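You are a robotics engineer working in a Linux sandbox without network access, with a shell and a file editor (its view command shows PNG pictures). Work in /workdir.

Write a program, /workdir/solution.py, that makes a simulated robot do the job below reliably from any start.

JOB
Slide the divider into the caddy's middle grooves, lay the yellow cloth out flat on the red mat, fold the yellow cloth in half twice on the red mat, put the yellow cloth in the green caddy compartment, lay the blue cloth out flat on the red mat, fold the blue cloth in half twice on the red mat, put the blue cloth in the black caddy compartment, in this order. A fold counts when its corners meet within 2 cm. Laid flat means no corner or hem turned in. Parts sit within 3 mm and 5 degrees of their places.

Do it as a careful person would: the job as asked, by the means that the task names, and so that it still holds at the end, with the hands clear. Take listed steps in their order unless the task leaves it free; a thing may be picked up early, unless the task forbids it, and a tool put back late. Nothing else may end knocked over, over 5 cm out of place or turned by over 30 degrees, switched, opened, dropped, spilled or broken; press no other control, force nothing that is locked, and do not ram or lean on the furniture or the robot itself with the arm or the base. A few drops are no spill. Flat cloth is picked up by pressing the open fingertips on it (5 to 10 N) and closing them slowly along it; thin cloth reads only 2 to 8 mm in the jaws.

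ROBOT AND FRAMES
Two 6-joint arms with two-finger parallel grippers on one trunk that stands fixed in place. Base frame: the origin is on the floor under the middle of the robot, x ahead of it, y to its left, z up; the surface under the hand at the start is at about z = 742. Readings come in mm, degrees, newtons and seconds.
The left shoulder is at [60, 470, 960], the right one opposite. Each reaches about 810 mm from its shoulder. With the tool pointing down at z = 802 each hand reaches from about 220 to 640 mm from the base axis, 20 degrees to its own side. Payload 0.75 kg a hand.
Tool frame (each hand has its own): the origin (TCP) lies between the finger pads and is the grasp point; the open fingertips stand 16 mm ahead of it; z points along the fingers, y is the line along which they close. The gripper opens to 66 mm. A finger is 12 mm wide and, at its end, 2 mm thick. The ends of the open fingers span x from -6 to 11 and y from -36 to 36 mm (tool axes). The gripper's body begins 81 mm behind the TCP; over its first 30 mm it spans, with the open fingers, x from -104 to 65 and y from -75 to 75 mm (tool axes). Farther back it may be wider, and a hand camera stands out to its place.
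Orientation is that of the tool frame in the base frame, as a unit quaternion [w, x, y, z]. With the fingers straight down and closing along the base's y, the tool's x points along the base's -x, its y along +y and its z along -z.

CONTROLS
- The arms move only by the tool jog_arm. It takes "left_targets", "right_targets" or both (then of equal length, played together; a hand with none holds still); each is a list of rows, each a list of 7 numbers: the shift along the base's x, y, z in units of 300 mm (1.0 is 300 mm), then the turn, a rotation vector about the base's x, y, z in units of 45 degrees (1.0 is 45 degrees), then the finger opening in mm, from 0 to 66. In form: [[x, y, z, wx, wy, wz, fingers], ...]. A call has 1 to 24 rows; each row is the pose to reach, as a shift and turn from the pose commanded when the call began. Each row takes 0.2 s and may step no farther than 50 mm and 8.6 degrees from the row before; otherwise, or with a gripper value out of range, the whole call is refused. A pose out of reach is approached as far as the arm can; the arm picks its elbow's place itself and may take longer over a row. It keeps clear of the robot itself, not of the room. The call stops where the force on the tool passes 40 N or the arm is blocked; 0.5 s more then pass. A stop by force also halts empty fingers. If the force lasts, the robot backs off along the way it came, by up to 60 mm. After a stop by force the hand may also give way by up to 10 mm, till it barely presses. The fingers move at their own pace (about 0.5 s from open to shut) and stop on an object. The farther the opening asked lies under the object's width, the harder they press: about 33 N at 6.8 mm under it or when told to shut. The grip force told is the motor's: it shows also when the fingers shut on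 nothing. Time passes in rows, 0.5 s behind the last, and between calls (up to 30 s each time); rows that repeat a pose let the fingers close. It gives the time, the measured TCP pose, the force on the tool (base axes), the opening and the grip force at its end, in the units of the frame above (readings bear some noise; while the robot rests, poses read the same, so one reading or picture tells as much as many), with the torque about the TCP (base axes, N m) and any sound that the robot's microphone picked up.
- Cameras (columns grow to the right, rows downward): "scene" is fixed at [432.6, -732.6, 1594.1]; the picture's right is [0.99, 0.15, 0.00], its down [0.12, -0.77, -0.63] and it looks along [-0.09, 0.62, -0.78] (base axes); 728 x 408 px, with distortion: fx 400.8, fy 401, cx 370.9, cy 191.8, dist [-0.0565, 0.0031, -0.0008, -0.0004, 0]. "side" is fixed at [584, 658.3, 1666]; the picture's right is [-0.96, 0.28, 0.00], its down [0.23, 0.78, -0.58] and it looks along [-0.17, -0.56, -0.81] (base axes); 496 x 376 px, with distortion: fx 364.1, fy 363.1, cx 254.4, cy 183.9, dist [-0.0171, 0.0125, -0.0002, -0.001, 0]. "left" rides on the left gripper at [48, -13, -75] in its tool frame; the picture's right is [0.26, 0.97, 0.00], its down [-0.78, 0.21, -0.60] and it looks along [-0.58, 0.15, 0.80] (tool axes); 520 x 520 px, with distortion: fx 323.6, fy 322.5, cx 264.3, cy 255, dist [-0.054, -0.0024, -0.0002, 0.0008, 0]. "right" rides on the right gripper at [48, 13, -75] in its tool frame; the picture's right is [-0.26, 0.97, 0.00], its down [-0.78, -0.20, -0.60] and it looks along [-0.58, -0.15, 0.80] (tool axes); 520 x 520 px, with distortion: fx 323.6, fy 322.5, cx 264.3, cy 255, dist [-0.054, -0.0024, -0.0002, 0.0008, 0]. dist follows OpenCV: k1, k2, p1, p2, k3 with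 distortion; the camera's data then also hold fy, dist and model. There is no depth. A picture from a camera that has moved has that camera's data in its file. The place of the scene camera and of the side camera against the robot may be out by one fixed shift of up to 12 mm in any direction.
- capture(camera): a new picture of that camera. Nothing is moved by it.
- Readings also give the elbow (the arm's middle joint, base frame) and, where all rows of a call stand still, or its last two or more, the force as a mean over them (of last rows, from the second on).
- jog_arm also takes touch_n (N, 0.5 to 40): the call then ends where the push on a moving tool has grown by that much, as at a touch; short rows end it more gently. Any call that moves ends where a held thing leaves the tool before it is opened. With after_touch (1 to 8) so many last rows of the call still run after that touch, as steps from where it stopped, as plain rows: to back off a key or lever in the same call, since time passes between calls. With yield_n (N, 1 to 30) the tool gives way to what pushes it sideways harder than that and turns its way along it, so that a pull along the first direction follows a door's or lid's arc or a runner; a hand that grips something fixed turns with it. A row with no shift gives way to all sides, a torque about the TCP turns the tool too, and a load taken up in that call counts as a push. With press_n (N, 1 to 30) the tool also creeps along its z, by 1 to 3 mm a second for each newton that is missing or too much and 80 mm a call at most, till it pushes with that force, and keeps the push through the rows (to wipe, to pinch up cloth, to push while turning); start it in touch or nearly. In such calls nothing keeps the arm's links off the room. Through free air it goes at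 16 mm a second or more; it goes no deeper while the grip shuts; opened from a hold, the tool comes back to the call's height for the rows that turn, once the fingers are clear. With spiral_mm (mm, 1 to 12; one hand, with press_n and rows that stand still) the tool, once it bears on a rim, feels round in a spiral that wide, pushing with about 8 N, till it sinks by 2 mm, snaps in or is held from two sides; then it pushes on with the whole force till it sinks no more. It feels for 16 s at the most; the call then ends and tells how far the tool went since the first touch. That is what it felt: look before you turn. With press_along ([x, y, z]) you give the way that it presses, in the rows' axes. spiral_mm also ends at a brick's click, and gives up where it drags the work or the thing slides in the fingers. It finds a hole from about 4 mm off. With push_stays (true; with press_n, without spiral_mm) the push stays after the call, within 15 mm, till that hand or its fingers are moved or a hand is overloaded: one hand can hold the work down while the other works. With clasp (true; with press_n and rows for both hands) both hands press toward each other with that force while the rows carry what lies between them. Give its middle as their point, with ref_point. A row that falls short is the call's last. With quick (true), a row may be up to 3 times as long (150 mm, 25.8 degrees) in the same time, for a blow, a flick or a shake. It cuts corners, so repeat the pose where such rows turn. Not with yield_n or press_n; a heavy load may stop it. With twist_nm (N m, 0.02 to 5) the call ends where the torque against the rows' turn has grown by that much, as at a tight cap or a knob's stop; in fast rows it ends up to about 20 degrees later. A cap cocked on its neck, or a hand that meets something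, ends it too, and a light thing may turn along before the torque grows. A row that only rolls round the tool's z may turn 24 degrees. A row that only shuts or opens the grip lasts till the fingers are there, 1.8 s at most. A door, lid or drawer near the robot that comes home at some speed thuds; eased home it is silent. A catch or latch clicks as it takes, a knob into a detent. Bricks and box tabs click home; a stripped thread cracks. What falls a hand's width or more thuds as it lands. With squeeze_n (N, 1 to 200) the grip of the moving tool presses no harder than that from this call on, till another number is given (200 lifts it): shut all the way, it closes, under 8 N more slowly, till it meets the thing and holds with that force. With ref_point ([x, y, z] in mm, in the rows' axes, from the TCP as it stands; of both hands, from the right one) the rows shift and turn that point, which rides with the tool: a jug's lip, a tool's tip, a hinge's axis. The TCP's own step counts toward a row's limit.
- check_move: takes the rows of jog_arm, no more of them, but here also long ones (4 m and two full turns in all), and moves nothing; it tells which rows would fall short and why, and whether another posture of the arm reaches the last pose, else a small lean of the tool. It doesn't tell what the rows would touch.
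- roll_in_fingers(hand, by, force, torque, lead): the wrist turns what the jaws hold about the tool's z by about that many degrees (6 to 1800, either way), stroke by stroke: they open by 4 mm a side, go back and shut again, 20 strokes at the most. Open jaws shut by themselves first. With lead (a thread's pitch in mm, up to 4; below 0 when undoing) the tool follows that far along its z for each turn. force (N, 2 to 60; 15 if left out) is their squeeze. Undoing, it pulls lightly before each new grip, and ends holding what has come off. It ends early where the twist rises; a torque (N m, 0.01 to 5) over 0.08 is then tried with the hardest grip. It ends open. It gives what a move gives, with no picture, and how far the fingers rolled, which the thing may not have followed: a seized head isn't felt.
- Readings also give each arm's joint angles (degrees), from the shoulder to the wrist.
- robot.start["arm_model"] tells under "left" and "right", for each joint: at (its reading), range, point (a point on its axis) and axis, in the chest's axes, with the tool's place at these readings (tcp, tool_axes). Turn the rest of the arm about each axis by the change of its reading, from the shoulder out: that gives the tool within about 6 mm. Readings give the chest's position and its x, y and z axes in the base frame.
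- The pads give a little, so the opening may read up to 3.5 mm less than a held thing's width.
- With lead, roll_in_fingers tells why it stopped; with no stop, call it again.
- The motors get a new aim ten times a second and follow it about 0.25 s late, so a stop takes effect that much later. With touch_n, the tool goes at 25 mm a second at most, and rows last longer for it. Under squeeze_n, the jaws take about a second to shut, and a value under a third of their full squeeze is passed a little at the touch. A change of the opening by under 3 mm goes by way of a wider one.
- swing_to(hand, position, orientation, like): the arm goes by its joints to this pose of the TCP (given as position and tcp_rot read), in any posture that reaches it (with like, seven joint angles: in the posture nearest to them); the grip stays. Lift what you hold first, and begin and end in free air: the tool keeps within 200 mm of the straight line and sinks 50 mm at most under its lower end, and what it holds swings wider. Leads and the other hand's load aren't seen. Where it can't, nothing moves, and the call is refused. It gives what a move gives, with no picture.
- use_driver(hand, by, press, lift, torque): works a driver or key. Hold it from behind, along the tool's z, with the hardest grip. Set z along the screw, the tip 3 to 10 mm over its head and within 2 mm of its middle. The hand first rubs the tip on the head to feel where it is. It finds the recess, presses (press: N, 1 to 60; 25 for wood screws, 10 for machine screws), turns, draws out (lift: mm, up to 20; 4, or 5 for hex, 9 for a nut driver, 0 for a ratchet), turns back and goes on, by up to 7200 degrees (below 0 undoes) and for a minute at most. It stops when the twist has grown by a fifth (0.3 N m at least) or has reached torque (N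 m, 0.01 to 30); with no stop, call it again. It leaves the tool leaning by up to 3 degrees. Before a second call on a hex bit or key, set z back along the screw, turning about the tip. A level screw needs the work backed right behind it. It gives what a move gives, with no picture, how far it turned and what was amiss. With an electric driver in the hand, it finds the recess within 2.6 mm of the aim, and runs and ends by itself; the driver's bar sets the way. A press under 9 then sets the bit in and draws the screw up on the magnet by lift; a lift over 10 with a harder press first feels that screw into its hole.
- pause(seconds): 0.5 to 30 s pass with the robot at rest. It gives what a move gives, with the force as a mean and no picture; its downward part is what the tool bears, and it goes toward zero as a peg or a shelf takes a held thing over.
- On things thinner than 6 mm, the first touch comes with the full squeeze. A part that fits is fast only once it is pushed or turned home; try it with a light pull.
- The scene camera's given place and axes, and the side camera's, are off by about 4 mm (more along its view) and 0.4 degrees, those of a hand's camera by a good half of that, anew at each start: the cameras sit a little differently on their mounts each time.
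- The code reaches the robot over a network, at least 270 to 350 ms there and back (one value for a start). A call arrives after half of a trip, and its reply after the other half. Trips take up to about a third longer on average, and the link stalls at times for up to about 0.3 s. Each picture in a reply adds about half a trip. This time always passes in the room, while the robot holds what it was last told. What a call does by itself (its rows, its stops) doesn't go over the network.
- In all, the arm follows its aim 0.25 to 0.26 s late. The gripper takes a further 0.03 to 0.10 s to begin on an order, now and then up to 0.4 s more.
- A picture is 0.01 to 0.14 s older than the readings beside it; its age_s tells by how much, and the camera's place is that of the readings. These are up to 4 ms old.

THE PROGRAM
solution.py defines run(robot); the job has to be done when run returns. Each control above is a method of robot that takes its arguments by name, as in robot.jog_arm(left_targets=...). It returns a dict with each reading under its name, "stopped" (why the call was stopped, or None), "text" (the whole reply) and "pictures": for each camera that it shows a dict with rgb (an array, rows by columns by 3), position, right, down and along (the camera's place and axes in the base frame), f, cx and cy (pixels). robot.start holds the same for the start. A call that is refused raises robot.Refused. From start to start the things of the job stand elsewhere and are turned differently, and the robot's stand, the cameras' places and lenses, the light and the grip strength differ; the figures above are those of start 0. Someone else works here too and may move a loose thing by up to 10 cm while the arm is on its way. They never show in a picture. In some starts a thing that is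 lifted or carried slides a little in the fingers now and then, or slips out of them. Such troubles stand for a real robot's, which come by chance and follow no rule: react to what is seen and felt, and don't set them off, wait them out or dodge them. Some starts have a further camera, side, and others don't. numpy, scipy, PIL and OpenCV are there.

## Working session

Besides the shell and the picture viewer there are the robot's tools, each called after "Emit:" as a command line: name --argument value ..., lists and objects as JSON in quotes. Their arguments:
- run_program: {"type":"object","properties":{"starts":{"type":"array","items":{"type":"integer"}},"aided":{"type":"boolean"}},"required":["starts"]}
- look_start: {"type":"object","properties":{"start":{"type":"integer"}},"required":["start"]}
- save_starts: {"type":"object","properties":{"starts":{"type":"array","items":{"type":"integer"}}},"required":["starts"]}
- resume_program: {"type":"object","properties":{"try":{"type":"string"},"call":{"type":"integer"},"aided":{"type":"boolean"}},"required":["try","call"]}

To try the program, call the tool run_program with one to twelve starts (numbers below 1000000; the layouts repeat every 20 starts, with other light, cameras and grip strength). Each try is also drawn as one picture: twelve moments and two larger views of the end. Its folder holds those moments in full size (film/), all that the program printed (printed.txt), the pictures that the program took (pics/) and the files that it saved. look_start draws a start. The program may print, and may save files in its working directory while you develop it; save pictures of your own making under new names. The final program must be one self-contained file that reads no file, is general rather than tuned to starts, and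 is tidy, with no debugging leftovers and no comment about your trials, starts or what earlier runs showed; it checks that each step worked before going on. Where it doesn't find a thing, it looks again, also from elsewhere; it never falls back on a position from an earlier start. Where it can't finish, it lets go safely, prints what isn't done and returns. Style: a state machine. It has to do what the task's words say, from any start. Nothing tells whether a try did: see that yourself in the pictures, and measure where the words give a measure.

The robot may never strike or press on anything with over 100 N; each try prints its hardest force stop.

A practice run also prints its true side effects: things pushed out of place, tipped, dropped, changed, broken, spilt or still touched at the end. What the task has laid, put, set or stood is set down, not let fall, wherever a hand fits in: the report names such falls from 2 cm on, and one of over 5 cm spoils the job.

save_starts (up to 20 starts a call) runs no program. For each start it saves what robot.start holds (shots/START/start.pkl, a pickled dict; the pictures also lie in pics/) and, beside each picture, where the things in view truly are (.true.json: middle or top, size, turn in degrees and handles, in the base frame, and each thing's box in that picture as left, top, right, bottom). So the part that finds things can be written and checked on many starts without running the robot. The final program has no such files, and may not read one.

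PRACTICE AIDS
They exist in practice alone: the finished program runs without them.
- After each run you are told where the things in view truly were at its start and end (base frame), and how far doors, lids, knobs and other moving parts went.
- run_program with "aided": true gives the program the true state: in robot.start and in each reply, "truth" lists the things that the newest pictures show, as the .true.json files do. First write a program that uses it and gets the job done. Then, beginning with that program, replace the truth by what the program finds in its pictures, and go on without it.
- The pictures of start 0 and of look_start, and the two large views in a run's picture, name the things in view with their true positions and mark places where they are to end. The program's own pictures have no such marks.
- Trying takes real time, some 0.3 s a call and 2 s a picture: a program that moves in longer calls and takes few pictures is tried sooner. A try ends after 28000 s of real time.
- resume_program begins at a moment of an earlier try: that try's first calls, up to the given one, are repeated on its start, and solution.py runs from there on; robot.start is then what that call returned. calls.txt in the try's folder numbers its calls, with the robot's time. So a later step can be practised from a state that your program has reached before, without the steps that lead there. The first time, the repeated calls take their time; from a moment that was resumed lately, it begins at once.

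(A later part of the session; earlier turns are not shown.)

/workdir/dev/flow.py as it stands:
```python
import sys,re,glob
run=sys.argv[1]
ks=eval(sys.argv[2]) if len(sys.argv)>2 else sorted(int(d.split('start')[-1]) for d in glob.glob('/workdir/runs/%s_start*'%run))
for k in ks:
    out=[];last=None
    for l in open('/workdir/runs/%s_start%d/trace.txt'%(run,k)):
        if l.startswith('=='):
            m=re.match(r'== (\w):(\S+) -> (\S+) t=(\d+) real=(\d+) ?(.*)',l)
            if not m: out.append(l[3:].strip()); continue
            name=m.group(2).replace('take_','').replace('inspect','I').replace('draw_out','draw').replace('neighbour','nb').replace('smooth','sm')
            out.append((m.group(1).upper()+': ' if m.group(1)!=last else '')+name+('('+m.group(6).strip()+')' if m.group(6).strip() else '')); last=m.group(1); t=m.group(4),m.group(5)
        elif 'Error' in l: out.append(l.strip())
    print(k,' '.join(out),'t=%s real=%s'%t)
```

```bash
cd /workdir; cat src/c_arm.py src/d1_cloth_sight.py src/e2_machine.py src/g_job.py
```

```text
# ---------------------------------------------------------------- arms

FINGER_PARTS = np.array([[(x, y, z) for z, xs, ys in part for x in xs for y in ys] for part in (
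    ((17, (-8, 9), (-1.5, 4)), (-50, (-18, 24), (-1, 30))), ((-32, (-15, 21), (8, 60)), (-62, (-20, 26), (0, 60))))])


class Pose:
    """A hand's place, its heading about the vertical, the lean of its fingers and their opening."""

    def __init__(self, position, yaw, lean=(0.0, 0.0), grip=None):
        self.position = np.array(position, float)
        self.yaw = float(yaw)
        self.lean = np.array(lean, float)
        self.grip = grip

    @classmethod
    def of(cls, position, matrix, near_yaw):
        fingers = matrix[:, 2]
        lean = unit(fingers[:2]) * math.degrees(math.acos(np.clip(-fingers[2], -1, 1)))
        upright = turn([-lean[1], lean[0], 0]) @ matrix
        return cls(position, near_yaw + wrap(heading(-upright[:2, 0]) - near_yaw), lean)

    @property
    def matrix(self):
        return tool(self.yaw, length(self.lean), heading(self.lean))

    @property
    def tip(self):
        return self.position + self.matrix @ FINGERTIP

    def but(self, position=None, yaw=None, lean=None, grip=None, by=(0, 0, 0)):
        return Pose((self.position if position is None else position) + np.asarray(by, float),
                    self.yaw if yaw is None else yaw, self.lean if lean is None else lean,
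                    self.grip if grip is None else grip)

    def with_tip_at(self, tip):
        return self.but(by=np.asarray(tip, float) - self.tip)

    def blend(self, other, share):
        return Pose(self.position + share * (other.position - self.position),
                    self.yaw + share * (other.yaw - self.yaw), self.lean + share * (other.lean - self.lean),
                    self.grip + share * (other.grip - self.grip))


class Arm:
    """One arm's geometry, and a model of how far its readings lie from the truth.

    The model holds six joint offsets, a shift of the base and the hand camera's seat. It is learnt
    from the edges of the mat in the hand camera's pictures.
    """

    SPAN = 588.0
    PRIOR = np.r_[1.0, 0.5, 0.6, 2.5, 1.6, 2.2, 10.0, 10.0, 2.0, 2.6, 1.5, 2.6, 0.2, 0.2, 0.1]
    BALLS = np.array([[0, 50, -98, 33], [0, -50, -98, 33], [-80, 0, -85, 33], [-40, 0, -110, 25], [45, 0, -88, 27],
                      [0, 0, -105, 40], [0, 0, -150, 42], [0, 25, -50, 25], [0, -25, -50, 25], [0, 0, -5, 30]])
    SLACK = np.diag([0.4, 0.4, 0.4, 0.05, 0.05, 0.05]) ** 2

    def __init__(self, hand, start):
        model = start["arm_model"][hand]
        points = np.array(model["point"], float)
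        self.hand = hand
        self.shoulder = points[1] + start["chest position"]
        self.upper = length(points[3] - points[1])
        self.fore = length(points[5] - points[3])
        self.wrist_to_tcp = length(np.array(model["tcp"]) - points[5])
        self.grip = OPEN
        self.information = np.diag(self.PRIOR ** -2.0)
        self.evidence = np.zeros(len(self.PRIOR))
        self.errors = np.zeros(len(self.PRIOR))

    def radial(self, position):
        return heading(np.asarray(position)[:2] - self.shoulder[:2])

    def within_turn(self, position, yaw):
        """The heading nearest to this one that the wrist reaches there without going round."""
        radial = self.radial(position)
        return float(np.clip(yaw, radial - 165, radial + 165))

    def elbow_for(self, wrists):
        """Where the elbow stands, upward, for wrists at these places."""
        way = wrists - self.shoulder
        flat = np.linalg.norm(way[..., :2], axis=-1, keepdims=True)
        span = np.clip(np.linalg.norm(way, axis=-1, keepdims=True), 50, self.upper + self.fore - 1)
        rise = (np.arctan2(way[..., 2:], flat)
                + np.arccos((self.upper ** 2 + span ** 2 - self.fore ** 2) / (2 * self.upper * span)))
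        return self.shoulder + self.upper * (np.cos(rise) * way * [1, 1, 0] / flat + np.sin(rise) * UP)

    def bulk(self, pose):
        """Middles and radii of balls that fill the gripper and the forearm."""
        matrix = pose.matrix
        wrist = pose.position - self.wrist_to_tcp * matrix[:, 2]
        forearm = np.linspace(wrist, self.elbow_for(wrist), 7)
        return np.vstack([pose.position + self.BALLS[:, :3] @ matrix.T, forearm]), np.r_[self.BALLS[:, 3], [48] * 7]

    def joint_axes(self, pose):
        fingers = pose.matrix[:, 2]
        wrist = pose.position - self.wrist_to_tcp * fingers
        elbow = self.elbow_for(wrist)
        across = unit(np.cross(UP, wrist - self.shoulder))
        forearm = unit(wrist - elbow)
        return [(UP, self.shoulder), (across, self.shoulder), (across, elbow),
                (forearm, wrist), (unit(np.cross(forearm, fingers)), wrist), (fingers, wrist)]

    def least_lean(self, read, way, most):
        """How much farther a pose has to lean that way for the arm to reach it, or None."""
        extra = np.arange(0, most, 1.0)
        leans = np.radians(read.lean + extra[:, None] * way)
        sizes = np.linalg.norm(leans, axis=1, keepdims=True) + 1e-9
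        fingers = np.c_[leans / sizes * np.sin(sizes), -np.cos(sizes)]
        wrists = read.tip - (self.wrist_to_tcp + FINGERTIP[2]) * fingers
        elbows = self.elbow_for(wrists)
        forearms = (wrists - elbows) / self.fore
        across = np.cross(UP, unit(read.tip - self.shoulder))
        fits = ((np.linalg.norm(wrists - self.shoulder, axis=1) < self.SPAN)
                & (elbows[:, 2] > self.shoulder[2] + 0.22 * self.upper)
                & (np.cross(forearms, fingers) @ across > 0.17) & ((forearms * fingers).sum(axis=1) > -0.5))
        return float(extra[fits.argmax()]) if fits.any() else None

    def within_reach(self, read):
        out = toward(self.radial(read.tip))
        extra = self.least_lean(read, out, 95)
        return read.but(lean=read.lean + extra * out).with_tip_at(read.tip) if extra else read

    def leaning(self, tip, yaw, level=False, least=0.0, grip=None):
        """The most upright pose with the fingertips there, or None; if level, both are at one height."""
        out = toward(self.radial(tip))
        way = toward(yaw) * np.sign(toward(yaw) @ out + 1e-9) if level else out
        pose = Pose(tip, yaw, least * way, grip).with_tip_at(tip)
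        extra = self.least_lean(self.read_of(pose), way, 38 - least if level else 95)
        return None if extra is None else pose.but(lean=(least + extra + min(extra, 2)) * way).with_tip_at(tip)

    def aiming(self, target, yaw, tilt, distance):
        """A pose whose camera has a point clear of the fingers, on a line of sight so far off the vertical."""
        pose = Pose(target, yaw, (tilt - 13) * toward(yaw), OPEN)
        sight = at(math.sin(math.radians(tilt)) * toward(yaw), -math.cos(math.radians(tilt)))
        return pose.but(by=-distance * sight - pose.matrix @ [48, 0, -75])

    def error_terms(self, pose, camera=None):
        """How each of the model's numbers shifts and turns the tool, or else its camera, about the TCP."""
        terms = np.zeros((6, len(self.PRIOR)))
        for k, (axis, point) in enumerate(self.joint_axes(pose)):
            terms[:, k] = np.r_[np.radians(np.cross(axis, pose.position - point)), axis]
        terms[:3, 6:9] = np.eye(3)
        if camera is not None:
            terms[:3, 9:12] = pose.matrix
            for k, axis in enumerate(pose.matrix.T):
                terms[:, 12 + k] = np.r_[np.radians(np.cross(axis, pose.position - camera)), axis]
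        return terms

    def _moved(self, pose, sign):
        error = sign * self.error_terms(pose) @ self.errors
        return Pose.of(pose.position + error[:3], turn(error[3:]) @ pose.matrix, pose.yaw).but(grip=pose.grip)

    def true_of(self, read):
        return self._moved(read, 1)

    def read_of(self, true):
        return self._moved(true, -1)

    def learn(self, view, read, mat):
        fit = fit_to_mat(view, mat, read.position, 20.0, 6.0)
        if fit is None:
            return False
        terms = self.error_terms(read, view.position)
        noise = 0.2 * fit[1] + self.SLACK
        surprise = fit[0] - terms @ self.errors
        spread = noise + terms @ np.linalg.solve(self.information, terms.T)
        if surprise @ np.linalg.solve(spread, surprise) > 60:
            return False
        self.information += terms.T @ np.linalg.solve(noise, terms)
        self.evidence += terms.T @ np.linalg.solve(noise, fit[0])
        self.errors = np.linalg.solve(self.information, self.evidence)
        return True

    def place_camera(self, view, read):
        error = self.error_terms(read, view.position) @ self.errors
        view.correct(error[:3], turn(error[3:]), read.position)


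class Rig:
    """The robot: moves given as true poses, and pictures with true camera poses."""

    def __init__(self, robot):
        self.robot = robot
        self.reading = robot.start
        self.arms = {hand: Arm(hand, robot.start) for hand in HANDS}
        self.fixed = {name: None for name in ("scene", "side") if name in robot.start["pictures"]}
        self.casts = {}

    def read(self, hand):
        w, x, y, z = self.reading[hand + "_tcp_rot"]
        position = np.array(self.reading[hand + "_position"], float)
        pose = Pose.of(position, Rotation.from_quat([x, y, z, w]).as_matrix(), self.arms[hand].radial(position))
        return pose.but(grip=self.arms[hand].grip)

    def pose(self, hand):
        return self.arms[hand].true_of(self.read(hand))

    def opening(self, hand):
        return float(self.reading[hand + "_opening"])

    def clearance(self, poses):
        """The gap between the two grippers and forearms; a hand with no pose given stays as it is."""
        (left, left_radii), (right, right_radii) = (self.arms[hand].bulk(poses.get(hand) or self.pose(hand))
                                                    for hand in HANDS)
        return float((np.linalg.norm(left[:, None] - right, axis=2) - left_radii[:, None] - right_radii).min())

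    def park(self, hand):
        """Take a hand up and out to its own side."""
        now = self.pose(hand)
        parked = Pose([350, SIDE[hand] * 400, 1050], -SIDE[hand] * 45)
        return self.move({hand: [now.but(by=UP * max(0, 900 - now.position[2])), parked]})

    def untangle(self, hand):
        """Swing an arm whose wrist has flipped over back to its usual posture."""
        joints = self.reading[hand + "_joint angles"]
        if abs(joints[4]) < 100 and joints[5] > -5:
            return
        self.move({hand: self.pose(hand).but(by=80 * UP)})
        x, y, z, w = Rotation.from_matrix(tool(-SIDE[hand] * 45)).as_quat()
        self.reading = self.robot.swing_to(hand=hand, position=[380.0, SIDE[hand] * 300, 1020.0],
                                           orientation=[w, x, y, z], like=[28, 0, 0, 100, 0, 80, -17])

    def picture(self, camera):
        view = View(self.robot.capture(camera=camera)["pictures"][camera], self.casts.get(camera))
        self.casts[camera] = view.cast
        return view

    def look(self, camera, learn_from=None):
        view = self.picture(camera)
        if camera in HANDS:
            if learn_from is not None:
                self.arms[camera].learn(view, self.read(camera), learn_from)
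            self.arms[camera].place_camera(view, self.read(camera))
            pose = self.pose(camera)
            for part in FINGER_PARTS + [0, self.opening(camera) / 2, 0]:
                for side in (1, -1):
                    view.blank_out(pose.position + part * [1, side, 1] @ pose.matrix.T)
        elif self.fixed[camera] is not None:
            view.correct(self.fixed[camera][:3], turn(self.fixed[camera][3:]), view.position)
        return view

    def calibrate(self, mat):
        """Learn from the mat's edges where the hands and all the cameras truly are."""
        for x, y, z, yaw, lean in ((-150, 170, 900, -35, 0), (-40, 200, 880, -70, 24), (170, 210, 900, -135, 0),
                                   (50, 220, 960, -105, 0), (-110, 200, 1064, -62, 0)):
            self.move({hand: self.arms[hand].leaning(at(mat.world([x, y * side]), z), yaw * side, least=lean, grip=OPEN)
                       for hand, side in SIDE.items()})
            for hand in HANDS:
                self.look(hand, mat)
        for camera in self.fixed:
            view = self.picture(camera)
            fit = fit_to_mat(view, mat, view.position, 12.0, 0.5)
            self.fixed[camera] = fit and fit[0]

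    def jog(self, rows, **options):
        """Play rows of poses as they are to be read, as shifts from the present readings."""
        targets = {}
        for hand, poses in rows.items():
            now = self.read(hand)
            targets[hand + "_targets"] = [
                [*map(float, (pose.position - now.position) / 300),
                 *map(float, turn_vector(pose.matrix @ now.matrix.T) / 45), float(np.clip(pose.grip, 0, OPEN))]
                for pose in poses]
            self.arms[hand].grip = poses[-1].grip
        self.reading = self.robot.jog_arm(**targets, **options)
        return self.reading["stopped"]

    def rows_along(self, ways, step):
        """Rows that take the hands together through their true poses, leaning where the reach asks for it."""
        rows = [{hand: self.read(hand) for hand in ways}]
        for k in range(max(map(len, ways.values()))):
            goals = {}
            for hand, way in ways.items():
                goal = self.arms[hand].read_of(way[min(k, len(way) - 1)])
                radial = self.arms[hand].radial(goal.position)
                goals[hand] = goal.but(yaw=radial + wrap(goal.yaw - radial),
                                       grip=rows[-1][hand].grip if goal.grip is None else goal.grip)
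            for row in steps_between(rows[-1], goals, step, 7.0):
                row = {hand: self.arms[hand].within_reach(pose) for hand, pose in row.items()}
                rows += steps_between(rows[-1], row, 48.0, 8.0)
        return rows[1:]

    def move(self, ways, step=44.0, rest=0, **options):
        """Take the hands through their true poses. Gives why they stopped short, or None."""
        rows = self.rows_along({hand: way if isinstance(way, list) else [way] for hand, way in ways.items()}, step)
        gap = min(self.clearance({hand: self.arms[hand].true_of(pose) for hand, pose in row.items()}) for row in rows)
        idle = [hand for hand in HANDS if hand not in ways and self.arms[hand].grip > 0]
        if idle and gap < min(40, self.clearance({}) - 3):
            self.park(idle[0])
        elif gap < min(-12, self.clearance({}) - 3):
            return "the other arm is in the way"
        rows += rows[-1:] * rest
        for _ in range(len(rows) // 20 + 4):
            now = {hand: self.read(hand) for hand in ways}
            now = {hand: pose.but(yaw=rows[0][hand].yaw + wrap(pose.yaw - rows[0][hand].yaw))
                   for hand, pose in now.items()}
            rows = steps_between(now, rows[0], 49.0, 8.2) + rows[1:]
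            stopped = self.jog({hand: [row[hand] for row in rows[:24]] for hand in ways}, **options)
            cut = re.search(r"in row (\d+).*left the tool|out of reach.*?row (\d+)", self.reading["text"])
            if stopped and "left the tool" not in stopped:
                return stopped
            if cut and stopped and any(rows[0][hand].grip == rows[-1][hand].grip == 0 and not self.holds(hand)
                                       for hand in ways):
                return stopped
            rows = rows[int(cut.group(1) or cut.group(2)) if cut else 24:]
            if not rows:
                return None
        return "out of reach"

    def holds(self, hand):
        return self.arms[hand].grip == 0 and self.opening(hand) > 0.6 and self.squeeze(hand) > 1.0

    def squeeze(self, hand):
        return float(self.reading[hand + "_gripper_force"])


def steps_between(starts, goals, step, twist):
    """Even steps of the hands from one set of poses to another."""
    count = max(1, *(math.ceil(max(length(goals[hand].position - start.position) / step,
                                   math.hypot(goals[hand].yaw - start.yaw, length(goals[hand].lean - start.lean)) / twist))
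                     for hand, start in starts.items()))
    return [{hand: start.blend(goals[hand], k / count) for hand, start in starts.items()} for k in range(1, count + 1)]


# ---------------------------------------------------------------- the cloth as seen from above

class Chart:
    """Where a cloth lies, from several views, on a grid of millimetres in the mat's frame."""

    LOW = np.array([-270, -222])
    HIGH = np.array([330, 520])

    def __init__(self, mat, colour, views, z=MAT_Z + 1.5):
        self.mat = mat
        local = np.stack(np.meshgrid(*map(np.arange, self.LOW, self.HIGH), indexing="ij"), axis=-1)
        points = np.concatenate([mat.world(local), np.full((*local.shape[:2], 1), z)], axis=-1)
        on_mat = (np.abs(local) < MAT_HALF - 2).all(axis=-1)
        cloth_votes, bare_votes = np.zeros((2, *on_mat.shape))
        for view in views:
            seen = view.colours_at(points)
            cloth = self.cloth_in(seen, colour)
            other = seen.is_blue() if colour == "yellow" else seen.is_yellow()
            bare = ~cloth & (seen.is_mat() | other | (seen.is_table() & ~on_mat))
            weight = view.sharpness_at(points)
            cloth_votes += weight * cloth
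            bare_votes += weight * bare
        self.bare = bare_votes * 1.5 > cloth_votes
        self.mask = ndimage.binary_fill_holes(largest_part(morph(cloth_votes > bare_votes * 1.5, cv2.MORPH_OPEN, 2)))
        self.area = int(self.mask.sum())
        self.middle = mat.world(np.argwhere(self.mask).mean(axis=0) + self.LOW) if self.area else None

    @staticmethod
    def cloth_in(seen, colour):
        if colour == "yellow":
            core = morph(seen.is_yellow(), cv2.MORPH_OPEN, 2)
            return morph(core, cv2.MORPH_DILATE, 4) & (seen.blue < -0.55) & (seen.bright > 25)
        core = morph(morph(seen.is_blue(), cv2.MORPH_OPEN, 2), cv2.MORPH_CLOSE, 11) & ~seen.is_mat()
        rim = morph(core, cv2.MORPH_DILATE, 4) & morph(seen.is_mat(), cv2.MORPH_DILATE, 6)
        return core | (rim & (seen.red < 0.28) & (seen.bright > 50))

    def cells(self, xy):
        return np.moveaxis(self.mat.local(xy) - self.LOW, -1, 0)

    def covers(self, xy):
        return ndimage.map_coordinates(self.mask, self.cells(np.atleast_2d(xy)), order=0)

    def is_bare(self, xy):
        return ndimage.map_coordinates(self.bare, self.cells(np.atleast_2d(xy)), order=0)

    def has_left(self, earlier):
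        """Whether the cloth has gone from where an earlier chart showed it."""
        return (morph(earlier.mask, cv2.MORPH_ERODE, 15) & self.bare).sum() > 1200

    def outline(self):
        """Points a millimetre apart, anticlockwise, and whether bare ground is seen next to each."""
        contour = max(cv2.findContours(self.mask.astype(np.uint8), cv2.RETR_EXTERNAL, cv2.CHAIN_APPROX_NONE)[0], key=len)
        points = self.mat.world(contour[:, 0, ::-1] + self.LOW)
        if cv2.contourArea(points.astype(np.float32), oriented=True) < 0:
            points = points[::-1]
        points = ndimage.gaussian_filter1d(points, 1.5, axis=0, mode="wrap")
        points = np.vstack([points, points[:1]])
        run = np.r_[0, np.cumsum(np.linalg.norm(np.diff(points, axis=0), axis=1))]
        points = np.column_stack([np.interp(np.arange(run[-1]), run, points[:, k]) for k in (0, 1)])
        along = np.roll(points, -3, axis=0) - np.roll(points, 3, axis=0)
        outward = along[:, ::-1] * [1, -1] / np.linalg.norm(along, axis=1, keepdims=True)
        return points + 0.5 * outward, self.is_bare(points + 6 * outward)

    def corners(self, reach=38):
        """The outline's corners, judged by so many millimetres of it on either side."""
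        points, free = self.outline()
        arm = round(0.57 * reach)
        ahead, behind = np.roll(points, -arm, axis=0) - points, points - np.roll(points, arm, axis=0)
        bend = wrap(np.degrees(np.arctan2(ahead[:, 1], ahead[:, 0]) - np.arctan2(behind[:, 1], behind[:, 0])))
        peaks = np.nonzero((bend > 35) & (bend == ndimage.maximum_filter1d(bend, 2 * arm + 1, mode="wrap")))[0]
        return [Corner(np.roll(points, -k, axis=0), np.roll(free, -k), reach) for k in peaks]


def fit_line(points):
    middle = points.mean(axis=0)
    way = np.linalg.svd(points - middle, full_matrices=False)[2][0]
    way = way * np.sign(way @ (points[-1] - points[0]))
    return middle, way, float(np.std((points - middle) @ left_of(way)))


def meeting(point, way, other_point, other_way):
    return point + way * ((other_point - point) @ left_of(other_way)) / (way @ left_of(other_way) + 1e-9)


class Corner:
    """A point of the outline with the two edges that leave it; the cloth lies to the left of the first."""

    def __init__(self, points, free, reach):
        self.reach = reach
        sides = points, np.roll(points[::-1], 1, axis=0)
        lines = [fit_line(side[3 + reach // 16:reach]) for side in sides]
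        self.edges = [line[1] for line in lines]
        self.angle = (heading(self.edges[1]) - heading(self.edges[0])) % 360
        crossing = meeting(*lines[0][:2], *lines[1][:2])
        self.bluntness = length(crossing - points[0]) + lines[0][2] + lines[1][2]
        self.tip = crossing if length(crossing - points[0]) < 7 else points[0]
        self.inward = toward(heading(self.edges[0]) + self.angle / 2)
        self.free = float(np.r_[free[:reach], free[-reach:]].mean())
        self.runs = [self.straight_run(side) for side in sides]

    @staticmethod
    def straight_run(side):
        """The farthest point to which the outline keeps near a straight line."""
        end = 30
        for k in range(35, min(len(side) // 2, 420), 5):
            if np.abs((side[:k] - side[0]) @ left_of(unit(side[k] - side[0]))).max() > 4 + 0.025 * k:
                break
            end = k
        return side[end]

    @property
    def doubt(self):
        """Near zero for a true corner of the cloth that lies flat."""
        return abs(self.angle - 90) / 20 + self.bluntness / 4 + 4 * (1 - self.free)


class Quad:
    """The four-sided figure nearest to a cloth's outline; side k runs anticlockwise from corner k."""

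    def __init__(self, chart):
        points, free = chart.outline()
        box = cv2.boxPoints(cv2.minAreaRect(points.astype(np.float32))).astype(float)
        if cv2.contourArea(box.astype(np.float32), oriented=True) < 0:
            box = box[::-1]
        lines = [self.side_near(points, start, end) for start, end in zip(box, np.roll(box, -1, axis=0))]
        corners = np.array([meeting(*lines[k - 1], *lines[k]) for k in range(4)])
        self.corners = np.roll(corners, -int(np.argmin(corners[:, 0] + np.roll(corners[:, 0], -1))), axis=0)
        self.edges = np.roll(self.corners, -1, axis=0) - self.corners
        self.sides = np.linalg.norm(self.edges, axis=1)
        self.middles = self.corners + self.edges / 2
        self.missing = np.linalg.norm(points - self.corners[:, None], axis=2).min(axis=1)
        depths = [(points - corner) @ left_of(unit(edge)) for corner, edge in zip(self.corners, self.edges)]
        self.ragged = float(np.abs(np.min(depths, axis=0)).max())
        self.free = float(free.mean())
        steps = np.stack(np.meshgrid(*[np.arange(2, 30)] * 2), axis=-1).reshape(-1, 2)
        self.lacks = np.array([(~chart.covers(corner + steps @ [unit(self.edges[k]), -unit(self.edges[k - 1])])).sum()
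                               for k, corner in enumerate(self.corners)])

    @staticmethod
    def side_near(points, start, end):
        way = unit(end - start)
        share, depth = (points - start) @ way / length(end - start), (points - start) @ left_of(way)
        near = (np.abs(share - 0.5) < 0.42) & (depth < min(0.4 * depth.max(), 0.4 * length(end - start)))
        return fit_line(points[near])[:2] if near.sum() > 10 else (start, way)


class Folded:
    """A folded cloth's four tips, numbered like a Quad's corners, and the middles of its edges."""

    def __init__(self, chart):
        points, free = chart.outline()
        (x, y), self.size, angle = cv2.minAreaRect(points.astype(np.float32))
        ways = [toward(wrap(angle, 90) + 135 + 90 * k) for k in range(4)]
        places = [int(np.argmax(points @ way)) for way in ways]
        self.tips = points[places]
        self.sides = np.linalg.norm(np.roll(self.tips, -1, axis=0) - self.tips, axis=1)
        self.middles, self.inwards, self.bulges = [], [], []
        for start, end in zip(places, np.roll(places, -1)):
            edge = np.roll(points, -start, axis=0)[:(end - start) % len(points) + 1]
            along = unit(edge[-1] - edge[0])
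            self.middles.append(edge[np.argmin(np.abs((edge - (edge[0] + edge[-1]) / 2) @ along))])
            self.inwards.append(left_of(along))
            self.bulges.append(float(np.abs((edge - edge[0]) @ left_of(along)).max()))
        self.free = float(free.mean())


# ---------------------------------------------------------------- state machines

class Machine:
    """States are methods that give the name of the next state; each may be entered only so often."""

    FIRST = None
    LIMITS = {}

    def work(self):
        """Gives whether the machine came to its goal."""
        self.visits = dict.fromkeys(self.LIMITS, 0)
        state = self.FIRST
        while state != "done":
            self.visits[state] += 1
            if self.visits[state] > self.LIMITS[state]:
                return False
            state = getattr(self, state)()
        return True


# ---------------------------------------------------------------- the whole job

class Job(Machine):
    FIRST = "find_mat"
    LIMITS = dict(find_mat=5, set_divider=1, stow_yellow=1, stow_blue=1, give_up=0)
    STEPS = dict(set_divider="sliding the divider into the caddy's middle grooves",
                 stow_yellow="laying out, folding and stowing the yellow cloth",
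                 stow_blue="laying out, folding and stowing the blue cloth")

    def __init__(self, rig):
        self.rig = rig
        self.mat = self.caddy = self.green_side = None
        self.to_do = dict(self.STEPS)

    def after(self, state, worked):
        if not worked:
            return "give_up"
        del self.to_do[state]
        return next(iter(self.to_do), "done")

    def find_mat(self):
        rig, attempt = self.rig, self.visits["find_mat"] - 1
        if attempt:
            rig.move({hand: Pose([380, side * (640 - 120 * attempt), 1060], -side * (45 + 15 * attempt))
                      for hand, side in SIDE.items()})
        mats = [find_mat(rig.picture(camera)) for camera in (HANDS if attempt > 1 else rig.fixed)]
        mats = [mat for mat in mats if mat]
        if not mats:
            return "find_mat"
        self.mat = Frame(np.mean([mat.origin for mat in mats], axis=0), np.mean([mat.yaw for mat in mats]))
        rig.calibrate(self.mat)
        return "set_divider"

    def set_divider(self):
        job = DividerJob(self.rig, self.mat)
        worked = job.work()
        self.caddy, self.green_side = job.caddy, job.green_side
        return self.after("set_divider", worked)

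    def stow_yellow(self):
        return self.after("stow_yellow", ClothJob(self.rig, self.mat, self.caddy, "yellow", self.green_side).work())

    def stow_blue(self):
        return self.after("stow_blue", ClothJob(self.rig, self.mat, self.caddy, "blue", -self.green_side).work())


def run(robot):
    rig = Rig(robot)
    job = Job(rig)
    try:
        job.work()
    except robot.Refused as refusal:
        print("A move was refused:", refusal)
    let_go(rig, [hand for hand in HANDS if rig.arms[hand].grip == 0], OPEN)
    for hand in HANDS:
        rig.park(hand)
    print("Not done: " + "; ".join(job.to_do.values()) if job.to_do else "The job is done.")
```

```bash
cd /workdir; cat dev/e17.py dev/hook.py dev/build.sh; cat src/a_geometry.py
```

```text
_check = ClothJob.check_twice
def check_twice(self):
    out = _check(self); rig = self.rig
    if self.chart.area > 3000:
        tips = Folded(self.chart).tips
        rig.move({h: rig.arms[h].aiming(at(c - [25, 0], 748), -SIDE[h] * 80, 48, 215) for h, c in zip(HANDS, tips[:1:-1])}); snap(rig, HANDS, 'closeup')
    return out
ClothJob.check_twice = check_twice
_stowed = ClothJob.check_stowed
def check_stowed(self):
    out = _stowed(self); rig = self.rig
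    rig.move({'right': rig.arms['right'].aiming(at(self.compartment + [30, -30], 750), 30, 15, 240)}); snap(rig, ['right'], 'closeup')
    if self.chart.area > 3000 and K % 2:
        pose = pinch_at(rig, 'right', self.chart.middle, toward(90), PINCH, z=Caddy.FLOOR + 4)
        if pose and not rig.move({'right': pose.but(by=100 * UP)}):
            pinch(rig, {'right': pose}, press=[14, 24][K // 2 % 2]); rig.move({'right': rig.pose('right').but(by=50 * UP)}); snap(rig, ['right', 'scene'], 'hard')
            say('== hard', rig.opening('right')); let_go(rig, ['right'], PINCH, Caddy.FLOOR + 14)
    return 'done' if out == 'fetch' else out
ClothJob.check_stowed = check_stowed
_once = ClothJob.fold_once
COUNT = [0]
def fold_once(self):
    k = K + 5 * COUNT[0]; COUNT[0] += 1
    V.update(scoop=k % 3 == 2, strip=[10, 15, 6][k % 3], inset=[3, 6][k // 3 % 2]); self.note = (V['scoop'], V['strip'], V['inset'])
    return _once(self)
ClothJob.fold_once = fold_once
_flat = ClothJob.is_flat
def is_flat(self):
    return _flat(self) or self.last_was == 'pull' and self.chart.area > 86000 and Quad(self.chart).sides.min() > 288
ClothJob.is_flat = is_flat
_inspect = ClothJob.inspect
def inspect(self):
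    self.last_was = self.last
    return _inspect(self)
ClothJob.inspect = inspect
_pinch = pinch
def pinch(rig, poses, shifts=None, press=7):
    out = _pinch(rig, poses, shifts, press)
    say('PINCH', STATE[0], out, [(h, rig.opening(h), rig.squeeze(h)) for h in poses])
    if re.search('twice|stow', STATE[0]): snap(rig, list(poses), 'shut')
    return out
_move = Rig.move
def wrapped(rig, ways, step=44.0, rest=0, **k):
    out = _move(rig, ways, step, rest, **k)
    if rest and re.search('twice|stow', STATE[0]): snap(rig, list(rig.fixed), 'hang')
    return out
Rig.move = wrapped
def experiment(robot):
    global CLOCK, K; CLOCK = 680; K = start_number(robot) % 12
    if K >= 6: Job.STEPS = {k: Job.STEPS[k] for k in ('set_divider', 'stow_blue', 'stow_yellow')}
    _run(robot)


# ---- development hooks
import pickle, time, traceback, os, json, glob, sys
np.set_printoptions(suppress=True, precision=1, linewidth=170)
STATE = ['start']
def stack_tag():
    names = []; f = sys._getframe(1)
    while f:
        names.append(f.f_code.co_name); f = f.f_back
    skip = {'stack_tag', 'call', 'jog', 'move', 'look', 'picture', '_logged_look', '_logged_jog', '_logged_move', 'wrapped', 'work', 'run', 'experiment', '<module>', '<listcomp>', '<dictcomp>', 'snap', 'see_mat', 'take_along_hem', 'lay_by_near_hem', 'slide_by_side', '_run'}
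    names = names[:names.index('work')] if 'work' in names else names[:6]
    names = [n for n in names if n not in skip][::-1]
    return STATE[0] + ' ' + '.'.join(names[1:])
class Logged:
    def __init__(s, robot):
        s._r = robot; s.start = robot.start; s.Refused = robot.Refused; s.log = []; s.n = 0; s.t0 = time.time(); s.last = robot.start; s.tag = ''
    def __getattr__(s, name):
        f = getattr(s._r, name)
        def call(**kw):
            t = time.time()
            rep = f(**kw); s.n += 1; tag = stack_tag() + s.tag
            if name == 'capture':
                s.log.append(('cap', kw['camera'], dict(rep, reading=s.last, tag=tag, n=s.n)))
            else:
                if 'clock' in rep: s.last = rep
                s.log.append((name, kw, dict(rep, tag=tag, n=s.n, real=time.time() - t)))
            return rep
        return call
def say(*more):
    with open('trace.txt', 'a') as f: print(*more, file=f)
_jog = Rig.jog
def _logged_jog(rig, rows, **k):
    before = rig.reading['clock']; out = _jog(rig, rows, **k); r = rig.reading
    say('#%d %s t=%.1f n%d' % (rig.robot.n, stack_tag(), r['clock'], len(list(rows.values())[0])), (r['stopped'] or '')[:80], 'REACH' if 'out of reach' in r['text'] else '',
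        *['| %s tip%s aim%s yaw%.0f lean%s F%s o%.1f g%.0f' % (h[0], rig.pose(h).tip, rig.arms[h].true_of(rows[h][-1]).tip, rig.pose(h).yaw, rig.pose(h).lean.round(), np.array(r[h + '_contact_force']).round(), r[h + '_opening'], r[h + '_gripper_force']) for h in rows])
    return out
Rig.jog = _logged_jog
_move0 = Rig.move
def _logged_move(rig, *a, **k):
    out = _move0(rig, *a, **k)
    if out: say('   MOVE', stack_tag(), out[:200])
    return out
Rig.move = _logged_move
_look = Rig.look
def _logged_look(self, camera, *a, **k):
    v = _look(self, camera, *a, **k)
    p = self.robot.log[-1][2]['pictures'][camera]
    p['raw'] = {k: p[k] for k in ('position', 'right', 'down', 'along')}
    p['position'] = v.position; p['right'], p['down'], p['along'] = v.axes; p['cast'] = v.cast
    return v
Rig.look = _logged_look
def snap(rig, cams, tag):
    rig.robot.tag = ' ' + tag
    for c in cams: rig.look(c)
    rig.robot.tag = ''
def start_number(robot):
    return int(os.getcwd().split('start')[-1].split('_')[0])
def checkpoint(rig, name, **extra):
    pickle.dump(dict(arms={h: a.__dict__ for h, a in rig.arms.items()}, fixed=rig.fixed, casts=rig.casts, n=rig.robot.n, **extra), open('cp_%s.pkl' % name, 'wb'))
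def wrap_states(cls):
    for name in [n for n in cls.LIMITS if hasattr(cls, n)]:
        def make(name, f):
            def wrapped(self):
                STATE[0] = '%s:%s%d' % (getattr(self, 'colour', 'd')[0], name, self.visits[name])
                if self.rig.reading['clock'] > globals().get('CLOCK', 1e9) + (100 if re.search('fold|check|stow', name) else 0):
                    say('== CLOCK'); self.visits[name] = 999; return name
                out = f(self); more = ''
                if name in ('inspect', 'check_once', 'check_twice', 'check_stowed') and self.chart is not None and self.chart.area > 3000:
                    q = Quad(self.chart)
                    more = '%dk %s m%.0f r%.0f' % (self.chart.area // 1000, q.sides.round().astype(int), q.missing.max(), q.ragged) + (' l%d@%d' % (q.lacks.max(), q.lacks.argmax()) if self.chart.area > 83000 else '')
                    if name != 'inspect':
                        fo = Folded(self.chart); more = '%.1fk %s b%s' % (self.chart.area / 1000, fo.sides.round().astype(int), np.round(fo.bulges).astype(int))
                    say('   corners', q.corners.round().tolist(), 'free %.2f' % q.free)
                say('==', STATE[0], '->', out, 't=%.0f real=%.0f' % (self.rig.reading['clock'], time.time() - self.rig.robot.t0), more, self.__dict__.pop('note', ''))
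                return out
            return wrapped
        setattr(cls, name, make(name, getattr(cls, name)))
for _c in Machine.__subclasses__(): wrap_states(_c)
_cal = Rig.calibrate
def _logged_cal(rig, mat):
    _cal(rig, mat); say('calibrated', mat.origin, rig.arms['left'].errors, rig.arms['right'].errors, rig.fixed); checkpoint(rig, 'start', mat=mat.__dict__)
Rig.calibrate = _logged_cal
_run = globals().get('run')
def run(robot):
    robot = Logged(robot)
    try:
        (globals().get('experiment') or _run)(robot)
    except Exception:
        traceback.print_exc(file=open('trace.txt', 'a')); print(traceback.format_exc()[-600:])
    finally:
        pickle.dump(robot.log, open('log.pkl', 'wb'))
#!/bin/bash
# build.sh [experiment.py ...]: concatenates src (and the hooks with an experiment) into solution.py
cd /workdir
if [ -n "$1" ]; then cat src/*.py dev/hook.py "$@" > solution.py; else cat src/*.py > solution.py; fi
python3 -m py_compile solution.py && date
import math
import re

import cv2
import numpy as np
from scipy import ndimage, optimize
from scipy.spatial.transform import Rotation

HANDS = ("left", "right")
SIDE = {"left": 1.0, "right": -1.0}
OTHER = {"left": "right", "right": "left"}
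UP = np.array([0.0, 0.0, 1.0])

TABLE_Z = 740.0
MAT_Z = 742.0
MAT_HALF = np.array([210.0, 200.0])
FINGERTIP = np.array([2.0, 0.0, 16.0])
OPEN = 66.0


# ---------------------------------------------------------------- geometry

def unit(v):
    v = np.asarray(v, float)
    return v / (np.linalg.norm(v) + 1e-12)


def length(v):
    return float(np.linalg.norm(v))


def wrap(degrees, period=360.0):
    return (degrees + period / 2) % period - period / 2


def heading(v):
    return math.degrees(math.atan2(v[1], v[0]))


def toward(degrees):
    return np.array([math.cos(math.radians(degrees)), math.sin(math.radians(degrees))])


def left_of(v):
    return np.array([-v[1], v[0]])


def at(xy, z):
    return np.array([xy[0], xy[1], z], float)


def turn(vector):
    """Rotation matrix of a rotation vector in degrees."""
    return cv2.Rodrigues(np.radians(np.asarray(vector, float)))[0]


def turn_vector(matrix):
    return np.degrees(cv2.Rodrigues(np.ascontiguousarray(matrix))[0].ravel())


def tool(yaw=0.0, lean=0.0, lean_to=None):
    """Fingers down, the camera looking toward yaw, the fingertips leaning toward lean_to."""
    way = toward(yaw if lean_to is None else lean_to)
    return turn([lean * way[1], -lean * way[0], 0]) @ turn([0, 0, yaw]) @ np.diag([-1.0, 1.0, -1.0])


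class Frame:
    """A place and a heading on the table."""

    def __init__(self, origin, yaw):
        self.origin = np.array(origin[:2], float)
        self.yaw = float(yaw)
        self.axes = np.array([toward(yaw), toward(yaw + 90)])

    def world(self, local):
        return self.origin + np.asarray(local, float) @ self.axes

    def local(self, world):
        return (np.asarray(world, float)[..., :2] - self.origin) @ self.axes.T

    def points(self, local):
        local = np.atleast_2d(np.asarray(local, float))
        return np.c_[self.world(local[:, :2]), local[:, 2]]
```

```bash
cd /workdir/dev; python3 flow.py 022 | sed 's/np.float64//g; s/((\([0-9.]*\), (\([-0-9.]*\)), \([0-9]*\)))/(\1,\2,\3)/g'; cat nb.py | head -50
```

```text
127 D: find_mat1 find_mat2 find1 grasp1 carry1 insert1 check1 check1 B: I1(27k [174 134 135 212] m27 r25) any1(([73.0, 250.0], 0.7)) draw1 tail1((2.1, -0.0, 342)) comb1 tail2((1.3, -0.2, 327)) nb1 I2(74k [297 253 278 269] m8 r16) sm1 I3(75k [293 257 293 260] m12 r8) unroll1 I4(87k [295 296 297 296] m11 r7 l88@2) pull1 I5(88k [299 297 296 297] m11 r8 l98@2) fold_once1((False, 15, 3)) check_once1(43.7k [146 296 145 294] b[3 5 2 4]) fold_twice1 check_twice1(25.4k [154 146 147 148] b[ 4  9 40 20]) stow1 check_stowed1(28.4k [269  48 249 136] b[28 11 16 31]) hard 9.2 check_stowed1 Y: I1(24k [162 176 161 144] m44 r24) any1(([-97.0, 218.0], 1.0)) draw1 tail1((0.9, -0.1, 342)) nb1 I2(74k [276 255 284 280] m20 r15) sm1 I3(75k [272 267 306 251] m20 r20) unroll1 I4(87k [293 295 298 299] m8 r6 l56@2) pull1 I5(87k [297 296 296 298] m7 r5 l34@1) fold_once1((False, 10, 3)) check_once1(46.2k [155 289 143 302] b[21  5  4  5]) fold_twice1 check_twice1(24.2k [160 148 164 133] b[ 6  7 15 10]) stow1 CLOCK hard 0.1 check_stowed1 t=813 real=2757
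132 D: find_mat1 find1 grasp1 carry1 insert1 check1 check1 Y: I1(25k [163 177 172 146] m50 r24) any1(([-97.0, 219.0], 0.6)) draw1 tail1((1.1, 0.8, 363)) comb1 tail2((1.4, 0.6, 355)) draw2 tail3((1.0, 0.2, 353)) nb1 I2(36k [201 378 161 114] m18 r33) any2(([211.0, 143.0], 1.0)) draw3 tail4(None) comb2 tail5((2.1, 0.7, 187)) draw4 tail6((1.3, 0.8, 212)) comb3 tail7((0.7, 1.1, 212)) draw5 tail8((3.9, 1.0, 242)) comb4 tail9((6.6, 1.5, 284)) draw6 tail10(None) comb5 tail11((4.5, 0.7, 254)) t=476 real=2237
133 D: find_mat1 find1 grasp1 carry1 insert1 reseat1 carry2 insert2 check1 find2 grasp2 carry3 insert3 reseat2 carry4 insert4 check2 check2 Y: I1(25k [161 175 168 148] m50 r25) any1(([-98.0, 219.0], 1.0)) draw1 tail1((4.4, 1.4, 348)) comb1 tail2((1.0, 0.8, 339)) nb1 draw2 tail3((2.5, -0.1, 347)) comb2 tail4((3.0, 0.1, 356)) draw3 tail5((1.7, 0.1, 364)) nb2 I2(40k [204 121 174 389] m20 r32) any2(([140.0, -143.0], 2.5)) draw4 tail6((1.5, 0.6, 264)) comb3 tail7((1.5, 0.5, 300)) draw5 I3(14k [130  56 147 160] m19 r23) any3(([-55.0, 80.0], 0.8)) draw6 I4(13k [135 110 123 123] m30 r15) any4(([-1.0, -33.0], 1.6)) I5(13k [134 111 125 124] m31 r16) any5(([39.0, 88.0], 1.9)) draw7 I6(13k [121  97  85 143] m23 r21) any6(([-31.0, 76.0], 1.4)) draw8 I7(14k [110 139 153  83] m27 r22) any7(([-33.0, -73.0], 2.0)) draw9 I8(14k [ 79 151 140 119] m28 r23) any8(([20.0, 46.0], 0.9)) draw10 CLOCK I9 t=684 real=2643
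134 D: find_mat1 find1 grasp1 carry1 insert1 check1 check1 Y: I1(25k [165 173 169 146] m49 r24) any1(([-98.0, 218.0], 1.0)) draw1 tail1((0.6, 0.4, 343)) nb1 I2(68k [319 254 230 251] m30 r22) sm1 I3(79k [291 284 286 269] m10 r8) unroll1 I4(87k [294 295 297 298] m13 r9 l156@1) pull1 I5(87k [296 297 294 297] m12 r9 l120@1) fold_once1((True, 6, 3)) check_once1(44.8k [142 302 144 298] b[4 7 2 2]) fold_twice1 I6(18k [132 162 119 144] m15 r10) any2(([16.0, -19.0], 1.5)) draw2 tail2((1.7, 0.2, 275)) comb1 tail3((1.6, -0.3, 293)) draw3 tail4((1.6, -0.1, 252)) nb2 draw4 tail5((4.2, 2.7, 199)) comb2 tail6(None) draw5 tail7((3.7, 1.9, 208)) comb3 tail8(None) draw6 tail9((3.4, 1.5, 219)) comb4 tail10((6.2, 1.5, 268)) draw7 tail11((1.3, 0.0, 220)) nb3 draw8 tail12((1.2, 0.5, 160)) CLOCK I7 t=686 real=2680
135 D: find_mat1 find1 grasp1 carry1 insert1 check1 check1 Y: I1(24k [171 181 150 147] m46 r24) any1(([-97.0, 220.0], 1.1)) draw1 tail1((0.8, 0.2, 332)) nb1 I2(76k [291 269 290 259] m8 r6) sm1 I3(77k [298 260 293 265] m6 r4) unroll1 I4(88k [296 296 296 301] m7 r5 l28@1) fold_once1((False, 10, 6)) check_once1(48.4k [156 291 160 296] b[8 5 3 3]) fold_twice1 check_twice1(24.4k [159 132 161 155] b[ 6  8 13 19]) stow1 check_stowed1(24.1k [156 158 140 154] b[12 11  5  7]) hard 1.8 check_stowed1 B: I1(27k [176 135 132 210] m28 r26) any1(([73.0, 247.0], 0.7)) draw1 tail1((2.2, 0.7, 337)) comb1 tail2((2.2, 1.0, 345)) draw2 tail3((2.8, 1.1, 334)) comb2 tail4((2.4, 0.5, 320)) draw3 tail5((2.8, 0.5, 316)) comb3 tail6((1.4, 0.2, 334)) nb1 I2(73k [289 256 293 249] m15 r11) sm1 I3(74k [289 258 292 254] m10 r7) unroll1 I4(87k [296 297 296 297] m5 r4 l11@0) fold_once1((True, 6, 3)) check_once1(43.7k [131 296 146 300] b[ 2 10  4  3]) fold_twice1 check_twice1(27.5k [134 148 187 182] b[13 11 30 14]) CLOCK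 I5 t=729 real=2641
136 D: find_mat1 find1 grasp1 carry1 insert1 check1 check1 Y: I1(25k [167 172 167 145] m47 r24) any1(([-98.0, 217.0], 1.3)) draw1 tail1((0.9, 0.1, 357)) nb1 I2(76k [290 252 269 291] m24 r18) sm1 I3(75k [257 275 310 256] m19 r16) unroll1 I4(86k [289 295 299 296] m17 r12 l245@1) pull1 I5(86k [291 298 298 294] m13 r9 l131@1) fold_once1((False, 15, 6)) check_once1(48.6k [161 286 158 298] b[11  4  2  2]) fold_twice1 check_twice1(24.9k [160 147 151 155] b[ 6  3  5 13]) stow1 check_stowed1(14.0k [134 113  58 183] b[ 6 14 16  5]) check_stowed1 B: I1(28k [172 157 116 193] m25 r30) any1(([73.0, 250.0], 0.7)) draw1 tail1((2.4, 0.8, 330)) comb1 tail2((2.7, 0.1, 349)) draw2 tail3((2.9, 0.0, 342)) comb2 tail4((2.1, 0.3, 336)) draw3 tail5((2.0, 0.0, 335)) nb1 CLOCK I2 t=682 real=2564
137 D: find_mat1 find1 find2 grasp1 carry1 insert1 check1 check1 Y: I1(25k [165 170 168 145] m48 r24) any1(([-98.0, 219.0], 0.9)) draw1 tail1((1.1, 1.1, 270)) comb1 tail2((1.6, -0.2, 314)) nb1 draw2 tail3((1.2, 0.6, 241)) tail4((0.9, 0.3, 240)) nb2 I2(75k [278 259 258 306] m13 r18) sm1 I3(75k [279 262 289 272] m19 r13) unroll1 I4(85k [294 279 296 300] m10 r8 l150@1) pull1 I5(87k [295 295 295 299] m13 r9 l139@2) fold_once1((True, 6, 6)) check_once1(44.7k [144 295 145 296] b[4 6 5 2]) fold_twice1 I6(35k [146 275 141 226] m12 r25) any2(([-87.0, 125.0], 0.8)) draw3 tail5((0.9, -0.2, 231)) draw4 tail6((1.4, -0.2, 328)) nb3 draw5 tail7((1.5, 0.5, 324)) comb2 tail8((1.8, 0.4, 300)) draw6 CLOCK tail9 t=682 real=2574
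138 D: find_mat1 find1 grasp1 carry1 insert1 check1 check1 B: I1(28k [171 139 149 212] m28 r27) any1(([73.0, 249.0], 0.6)) draw1 tail1((4.2, 1.5, 337)) comb1 tail2((1.8, 0.8, 300)) draw2 tail3((2.2, 1.5, 338)) comb2 tail4((2.1, 0.3, 350)) draw3 tail5((1.7, 0.3, 340)) nb1 draw4 tail6((4.5, 1.5, 302)) comb3 tail7((2.9, 1.3, 309)) draw5 tail8((3.2, 1.2, 290)) comb4 tail9((2.4, 1.6, 332)) t=332 real=1230
139 D: find_mat1 find1 grasp1 carry1 insert1 check1 check1 B: I1(28k [178 141 127 196] m25 r29) any1(([74.0, 249.0], 0.6)) draw1 tail1((1.9, -0.4, 342)) nb1 I2(75k [303 268 279 251] m12 r9) sm1 I3(77k [297 256 294 267] m10 r11) unroll1 I4(88k [297 297 298 298] m8 r6 l47@2) fold_once1((False, 15, 3)) check_once1(45.4k [137 295 159 299] b[ 2  6 14  8]) fold_twice1 check_twice1(24.4k [156 146 160 157] b[15  4 14  4]) stow1 check_stowed1(23.8k [144 161 148 151] b[14 11  3  3]) hard 2.2 check_stowed1 Y: I1(25k [162 178 167 144] m49 r25) any1(([-98.0, 218.0], 0.6)) draw1 tail1((1.4, 0.8, 331)) comb1 tail2((1.1, 0.5, 356)) nb1 I2(74k [292 261 279 260] m6 r10) sm1 I3(76k [288 261 297 260] m7 r18) unroll1 I4(87k [297 292 298 298] m7 r5 l65@0) fold_once1((False, 10, 3)) check_once1(43.0k [138 294 135 302] b[4 6 3 4]) fold_twice1 check_twice1(25.1k [136 143 171 139] b[ 5  7 26 16]) stow1 CLOCK hard 0.3 check_stowed1 t=817 real=2970
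140 D: find_mat1 find1 grasp1 carry1 insert1 check1 check1 B: I1(28k [171 154 118 196] m22 r30) any1(([73.0, 248.0], 0.6)) draw1 tail1((2.2, 0.2, 340)) comb1 tail2((1.8, -0.4, 346)) nb1 I2(73k [288 257 291 253] m11 r7) sm1 I3(76k [291 261 295 260] m20 r15) any2(([49.0, -171.0], 2.1)) draw2 tail3((0.6, 0.5, 241)) draw3 tail4((1.2, -0.2, 247)) nb2 draw4 tail5((2.2, -0.2, 224)) comb2 tail6((3.7, 1.4, 263)) draw5 tail7((3.2, 1.4, 214)) comb3 tail8((1.4, 0.3, 249)) nb3 draw6 tail9((1.9, 1.5, 236)) comb4 tail10((2.5, 0.0, 246)) draw7 tail11((0.9, 0.4, 257)) nb4 draw8 tail12((1.7, 1.6, 248)) comb5 tail13((2.1, 0.8, 279)) draw9 tail14((1.9, 1.2, 270)) comb6 tail15((2.3, 0.8, 274)) t=634 real=2711
141 D: find_mat1 find1 grasp1 carry1 insert1 check1 check1 B: I1(27k [176 137 134 204] m25 r27) any1(([73.0, 250.0], 0.7)) draw1 tail1((2.6, 0.9, 342)) comb1 tail2((2.1, -0.3, 344)) nb1 I2(72k [297 255 289 247] m12 r10) sm1 I3(75k [289 262 292 260] m8 r10) unroll1 I4(87k [292 298 298 296] m7 r5 l36@1) pull1 I5(87k [294 296 296 297] m8 r5 l38@2) fold_once1((False, 10, 6)) check_once1(48.0k [156 296 161 298] b[2 3 4 2]) fold_twice1 check_twice1(25.2k [156 155 149 151] b[11 25  5  4]) stow1 check_stowed1(20.6k [139  94 158 144] b[23  6 24 11]) hard 11.7 check_stowed1 Y: I1(25k [163 179 169 146] m49 r24) any1(([-101.0, 219.0], 1.0)) draw1 tail1((1.3, 0.7, 336)) comb1 tail2((1.3, 0.2, 357)) nb1 I2(63k [240 225 299 263] m26 r30) sm1 I3(63k [240 225 300 263] m26 r30) sm2 CLOCK I4 t=694 real=2572
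142 D: find_mat1 find1 grasp1 carry1 insert1 check1 check1 B: I1(28k [171 142 149 201] m27 r28) any1(([73.0, 251.0], 0.5)) draw1 tail1((1.9, 0.2, 336)) comb1 tail2((1.8, -0.4, 347)) nb1 I2(73k [290 258 291 248] m12 r9) sm1 I3(73k [282 249 291 267] m11 r9) unroll1 I4(84k [297 285 297 284] m6 r11 l32@3) pull1 I5(87k [298 296 296 296] m9 r6 l58@2) fold_once1((False, 15, 6)) check_once1(42.9k [135 291 139 298] b[13 13  3 15]) fold_twice1 check_twice1(24.6k [146 149 156 152] b[14 11 31 15]) stow1 check_stowed1(21.7k [ 36 230 129 202] b[ 9 35  3 13]) check_stowed1 Y: I1(25k [173 185 160 143] m49 r23) any1(([-98.0, 219.0], 1.0)) draw1 tail1((1.7, 0.9, 312)) comb1 tail2((2.3, 0.2, 306)) draw2 tail3((1.9, 0.2, 352)) nb1 I2(73k [241 261 296 309] m25 r19) sm1 I3(70k [296 246 249 278] m27 r19) unroll1 I4(86k [295 294 293 295] m14 r10 l160@1) pull1 I5(86k [299 292 295 290] m8 r8 l57@2) fold_once1((False, 10, 6)) check_once1(44.2k [145 284 145 300] b[13  7  4  5]) fold_twice1 check_twice1(25.2k [158 146 159 153] b[9 3 6 9]) stow1 check_stowed1(22.4k [151 150 123 181] b[ 6  7 12  6]) check_stowed1 t=767 real=2689
import sys; sys.path.insert(0,'/workdir/dev')
from charts import *
ims=[]
for k in eval(sys.argv[2]):
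    run='/workdir/runs/%s_start%d'%(sys.argv[1],k); sts=states(run)
    for i,st in enumerate(sts[:-1]):
        if 'neighbour' in st:
            for s in (st,sts[i+1]):
                if s==st or 'inspect' in s:
                    im=chart_img(run,s,scale=float(sys.argv[4]))
                    if im is not None: ims.append(im)
grid(ims,int(sys.argv[3]),'/workdir/pics/o.png')
```

```bash
cd /workdir/dev; rm -f ../pics/o.png; python3 nb.py 022 "[132,133,137,138,141,127]" 6 0.55 2>&1 | tail -3
```

```text
(no output)
```

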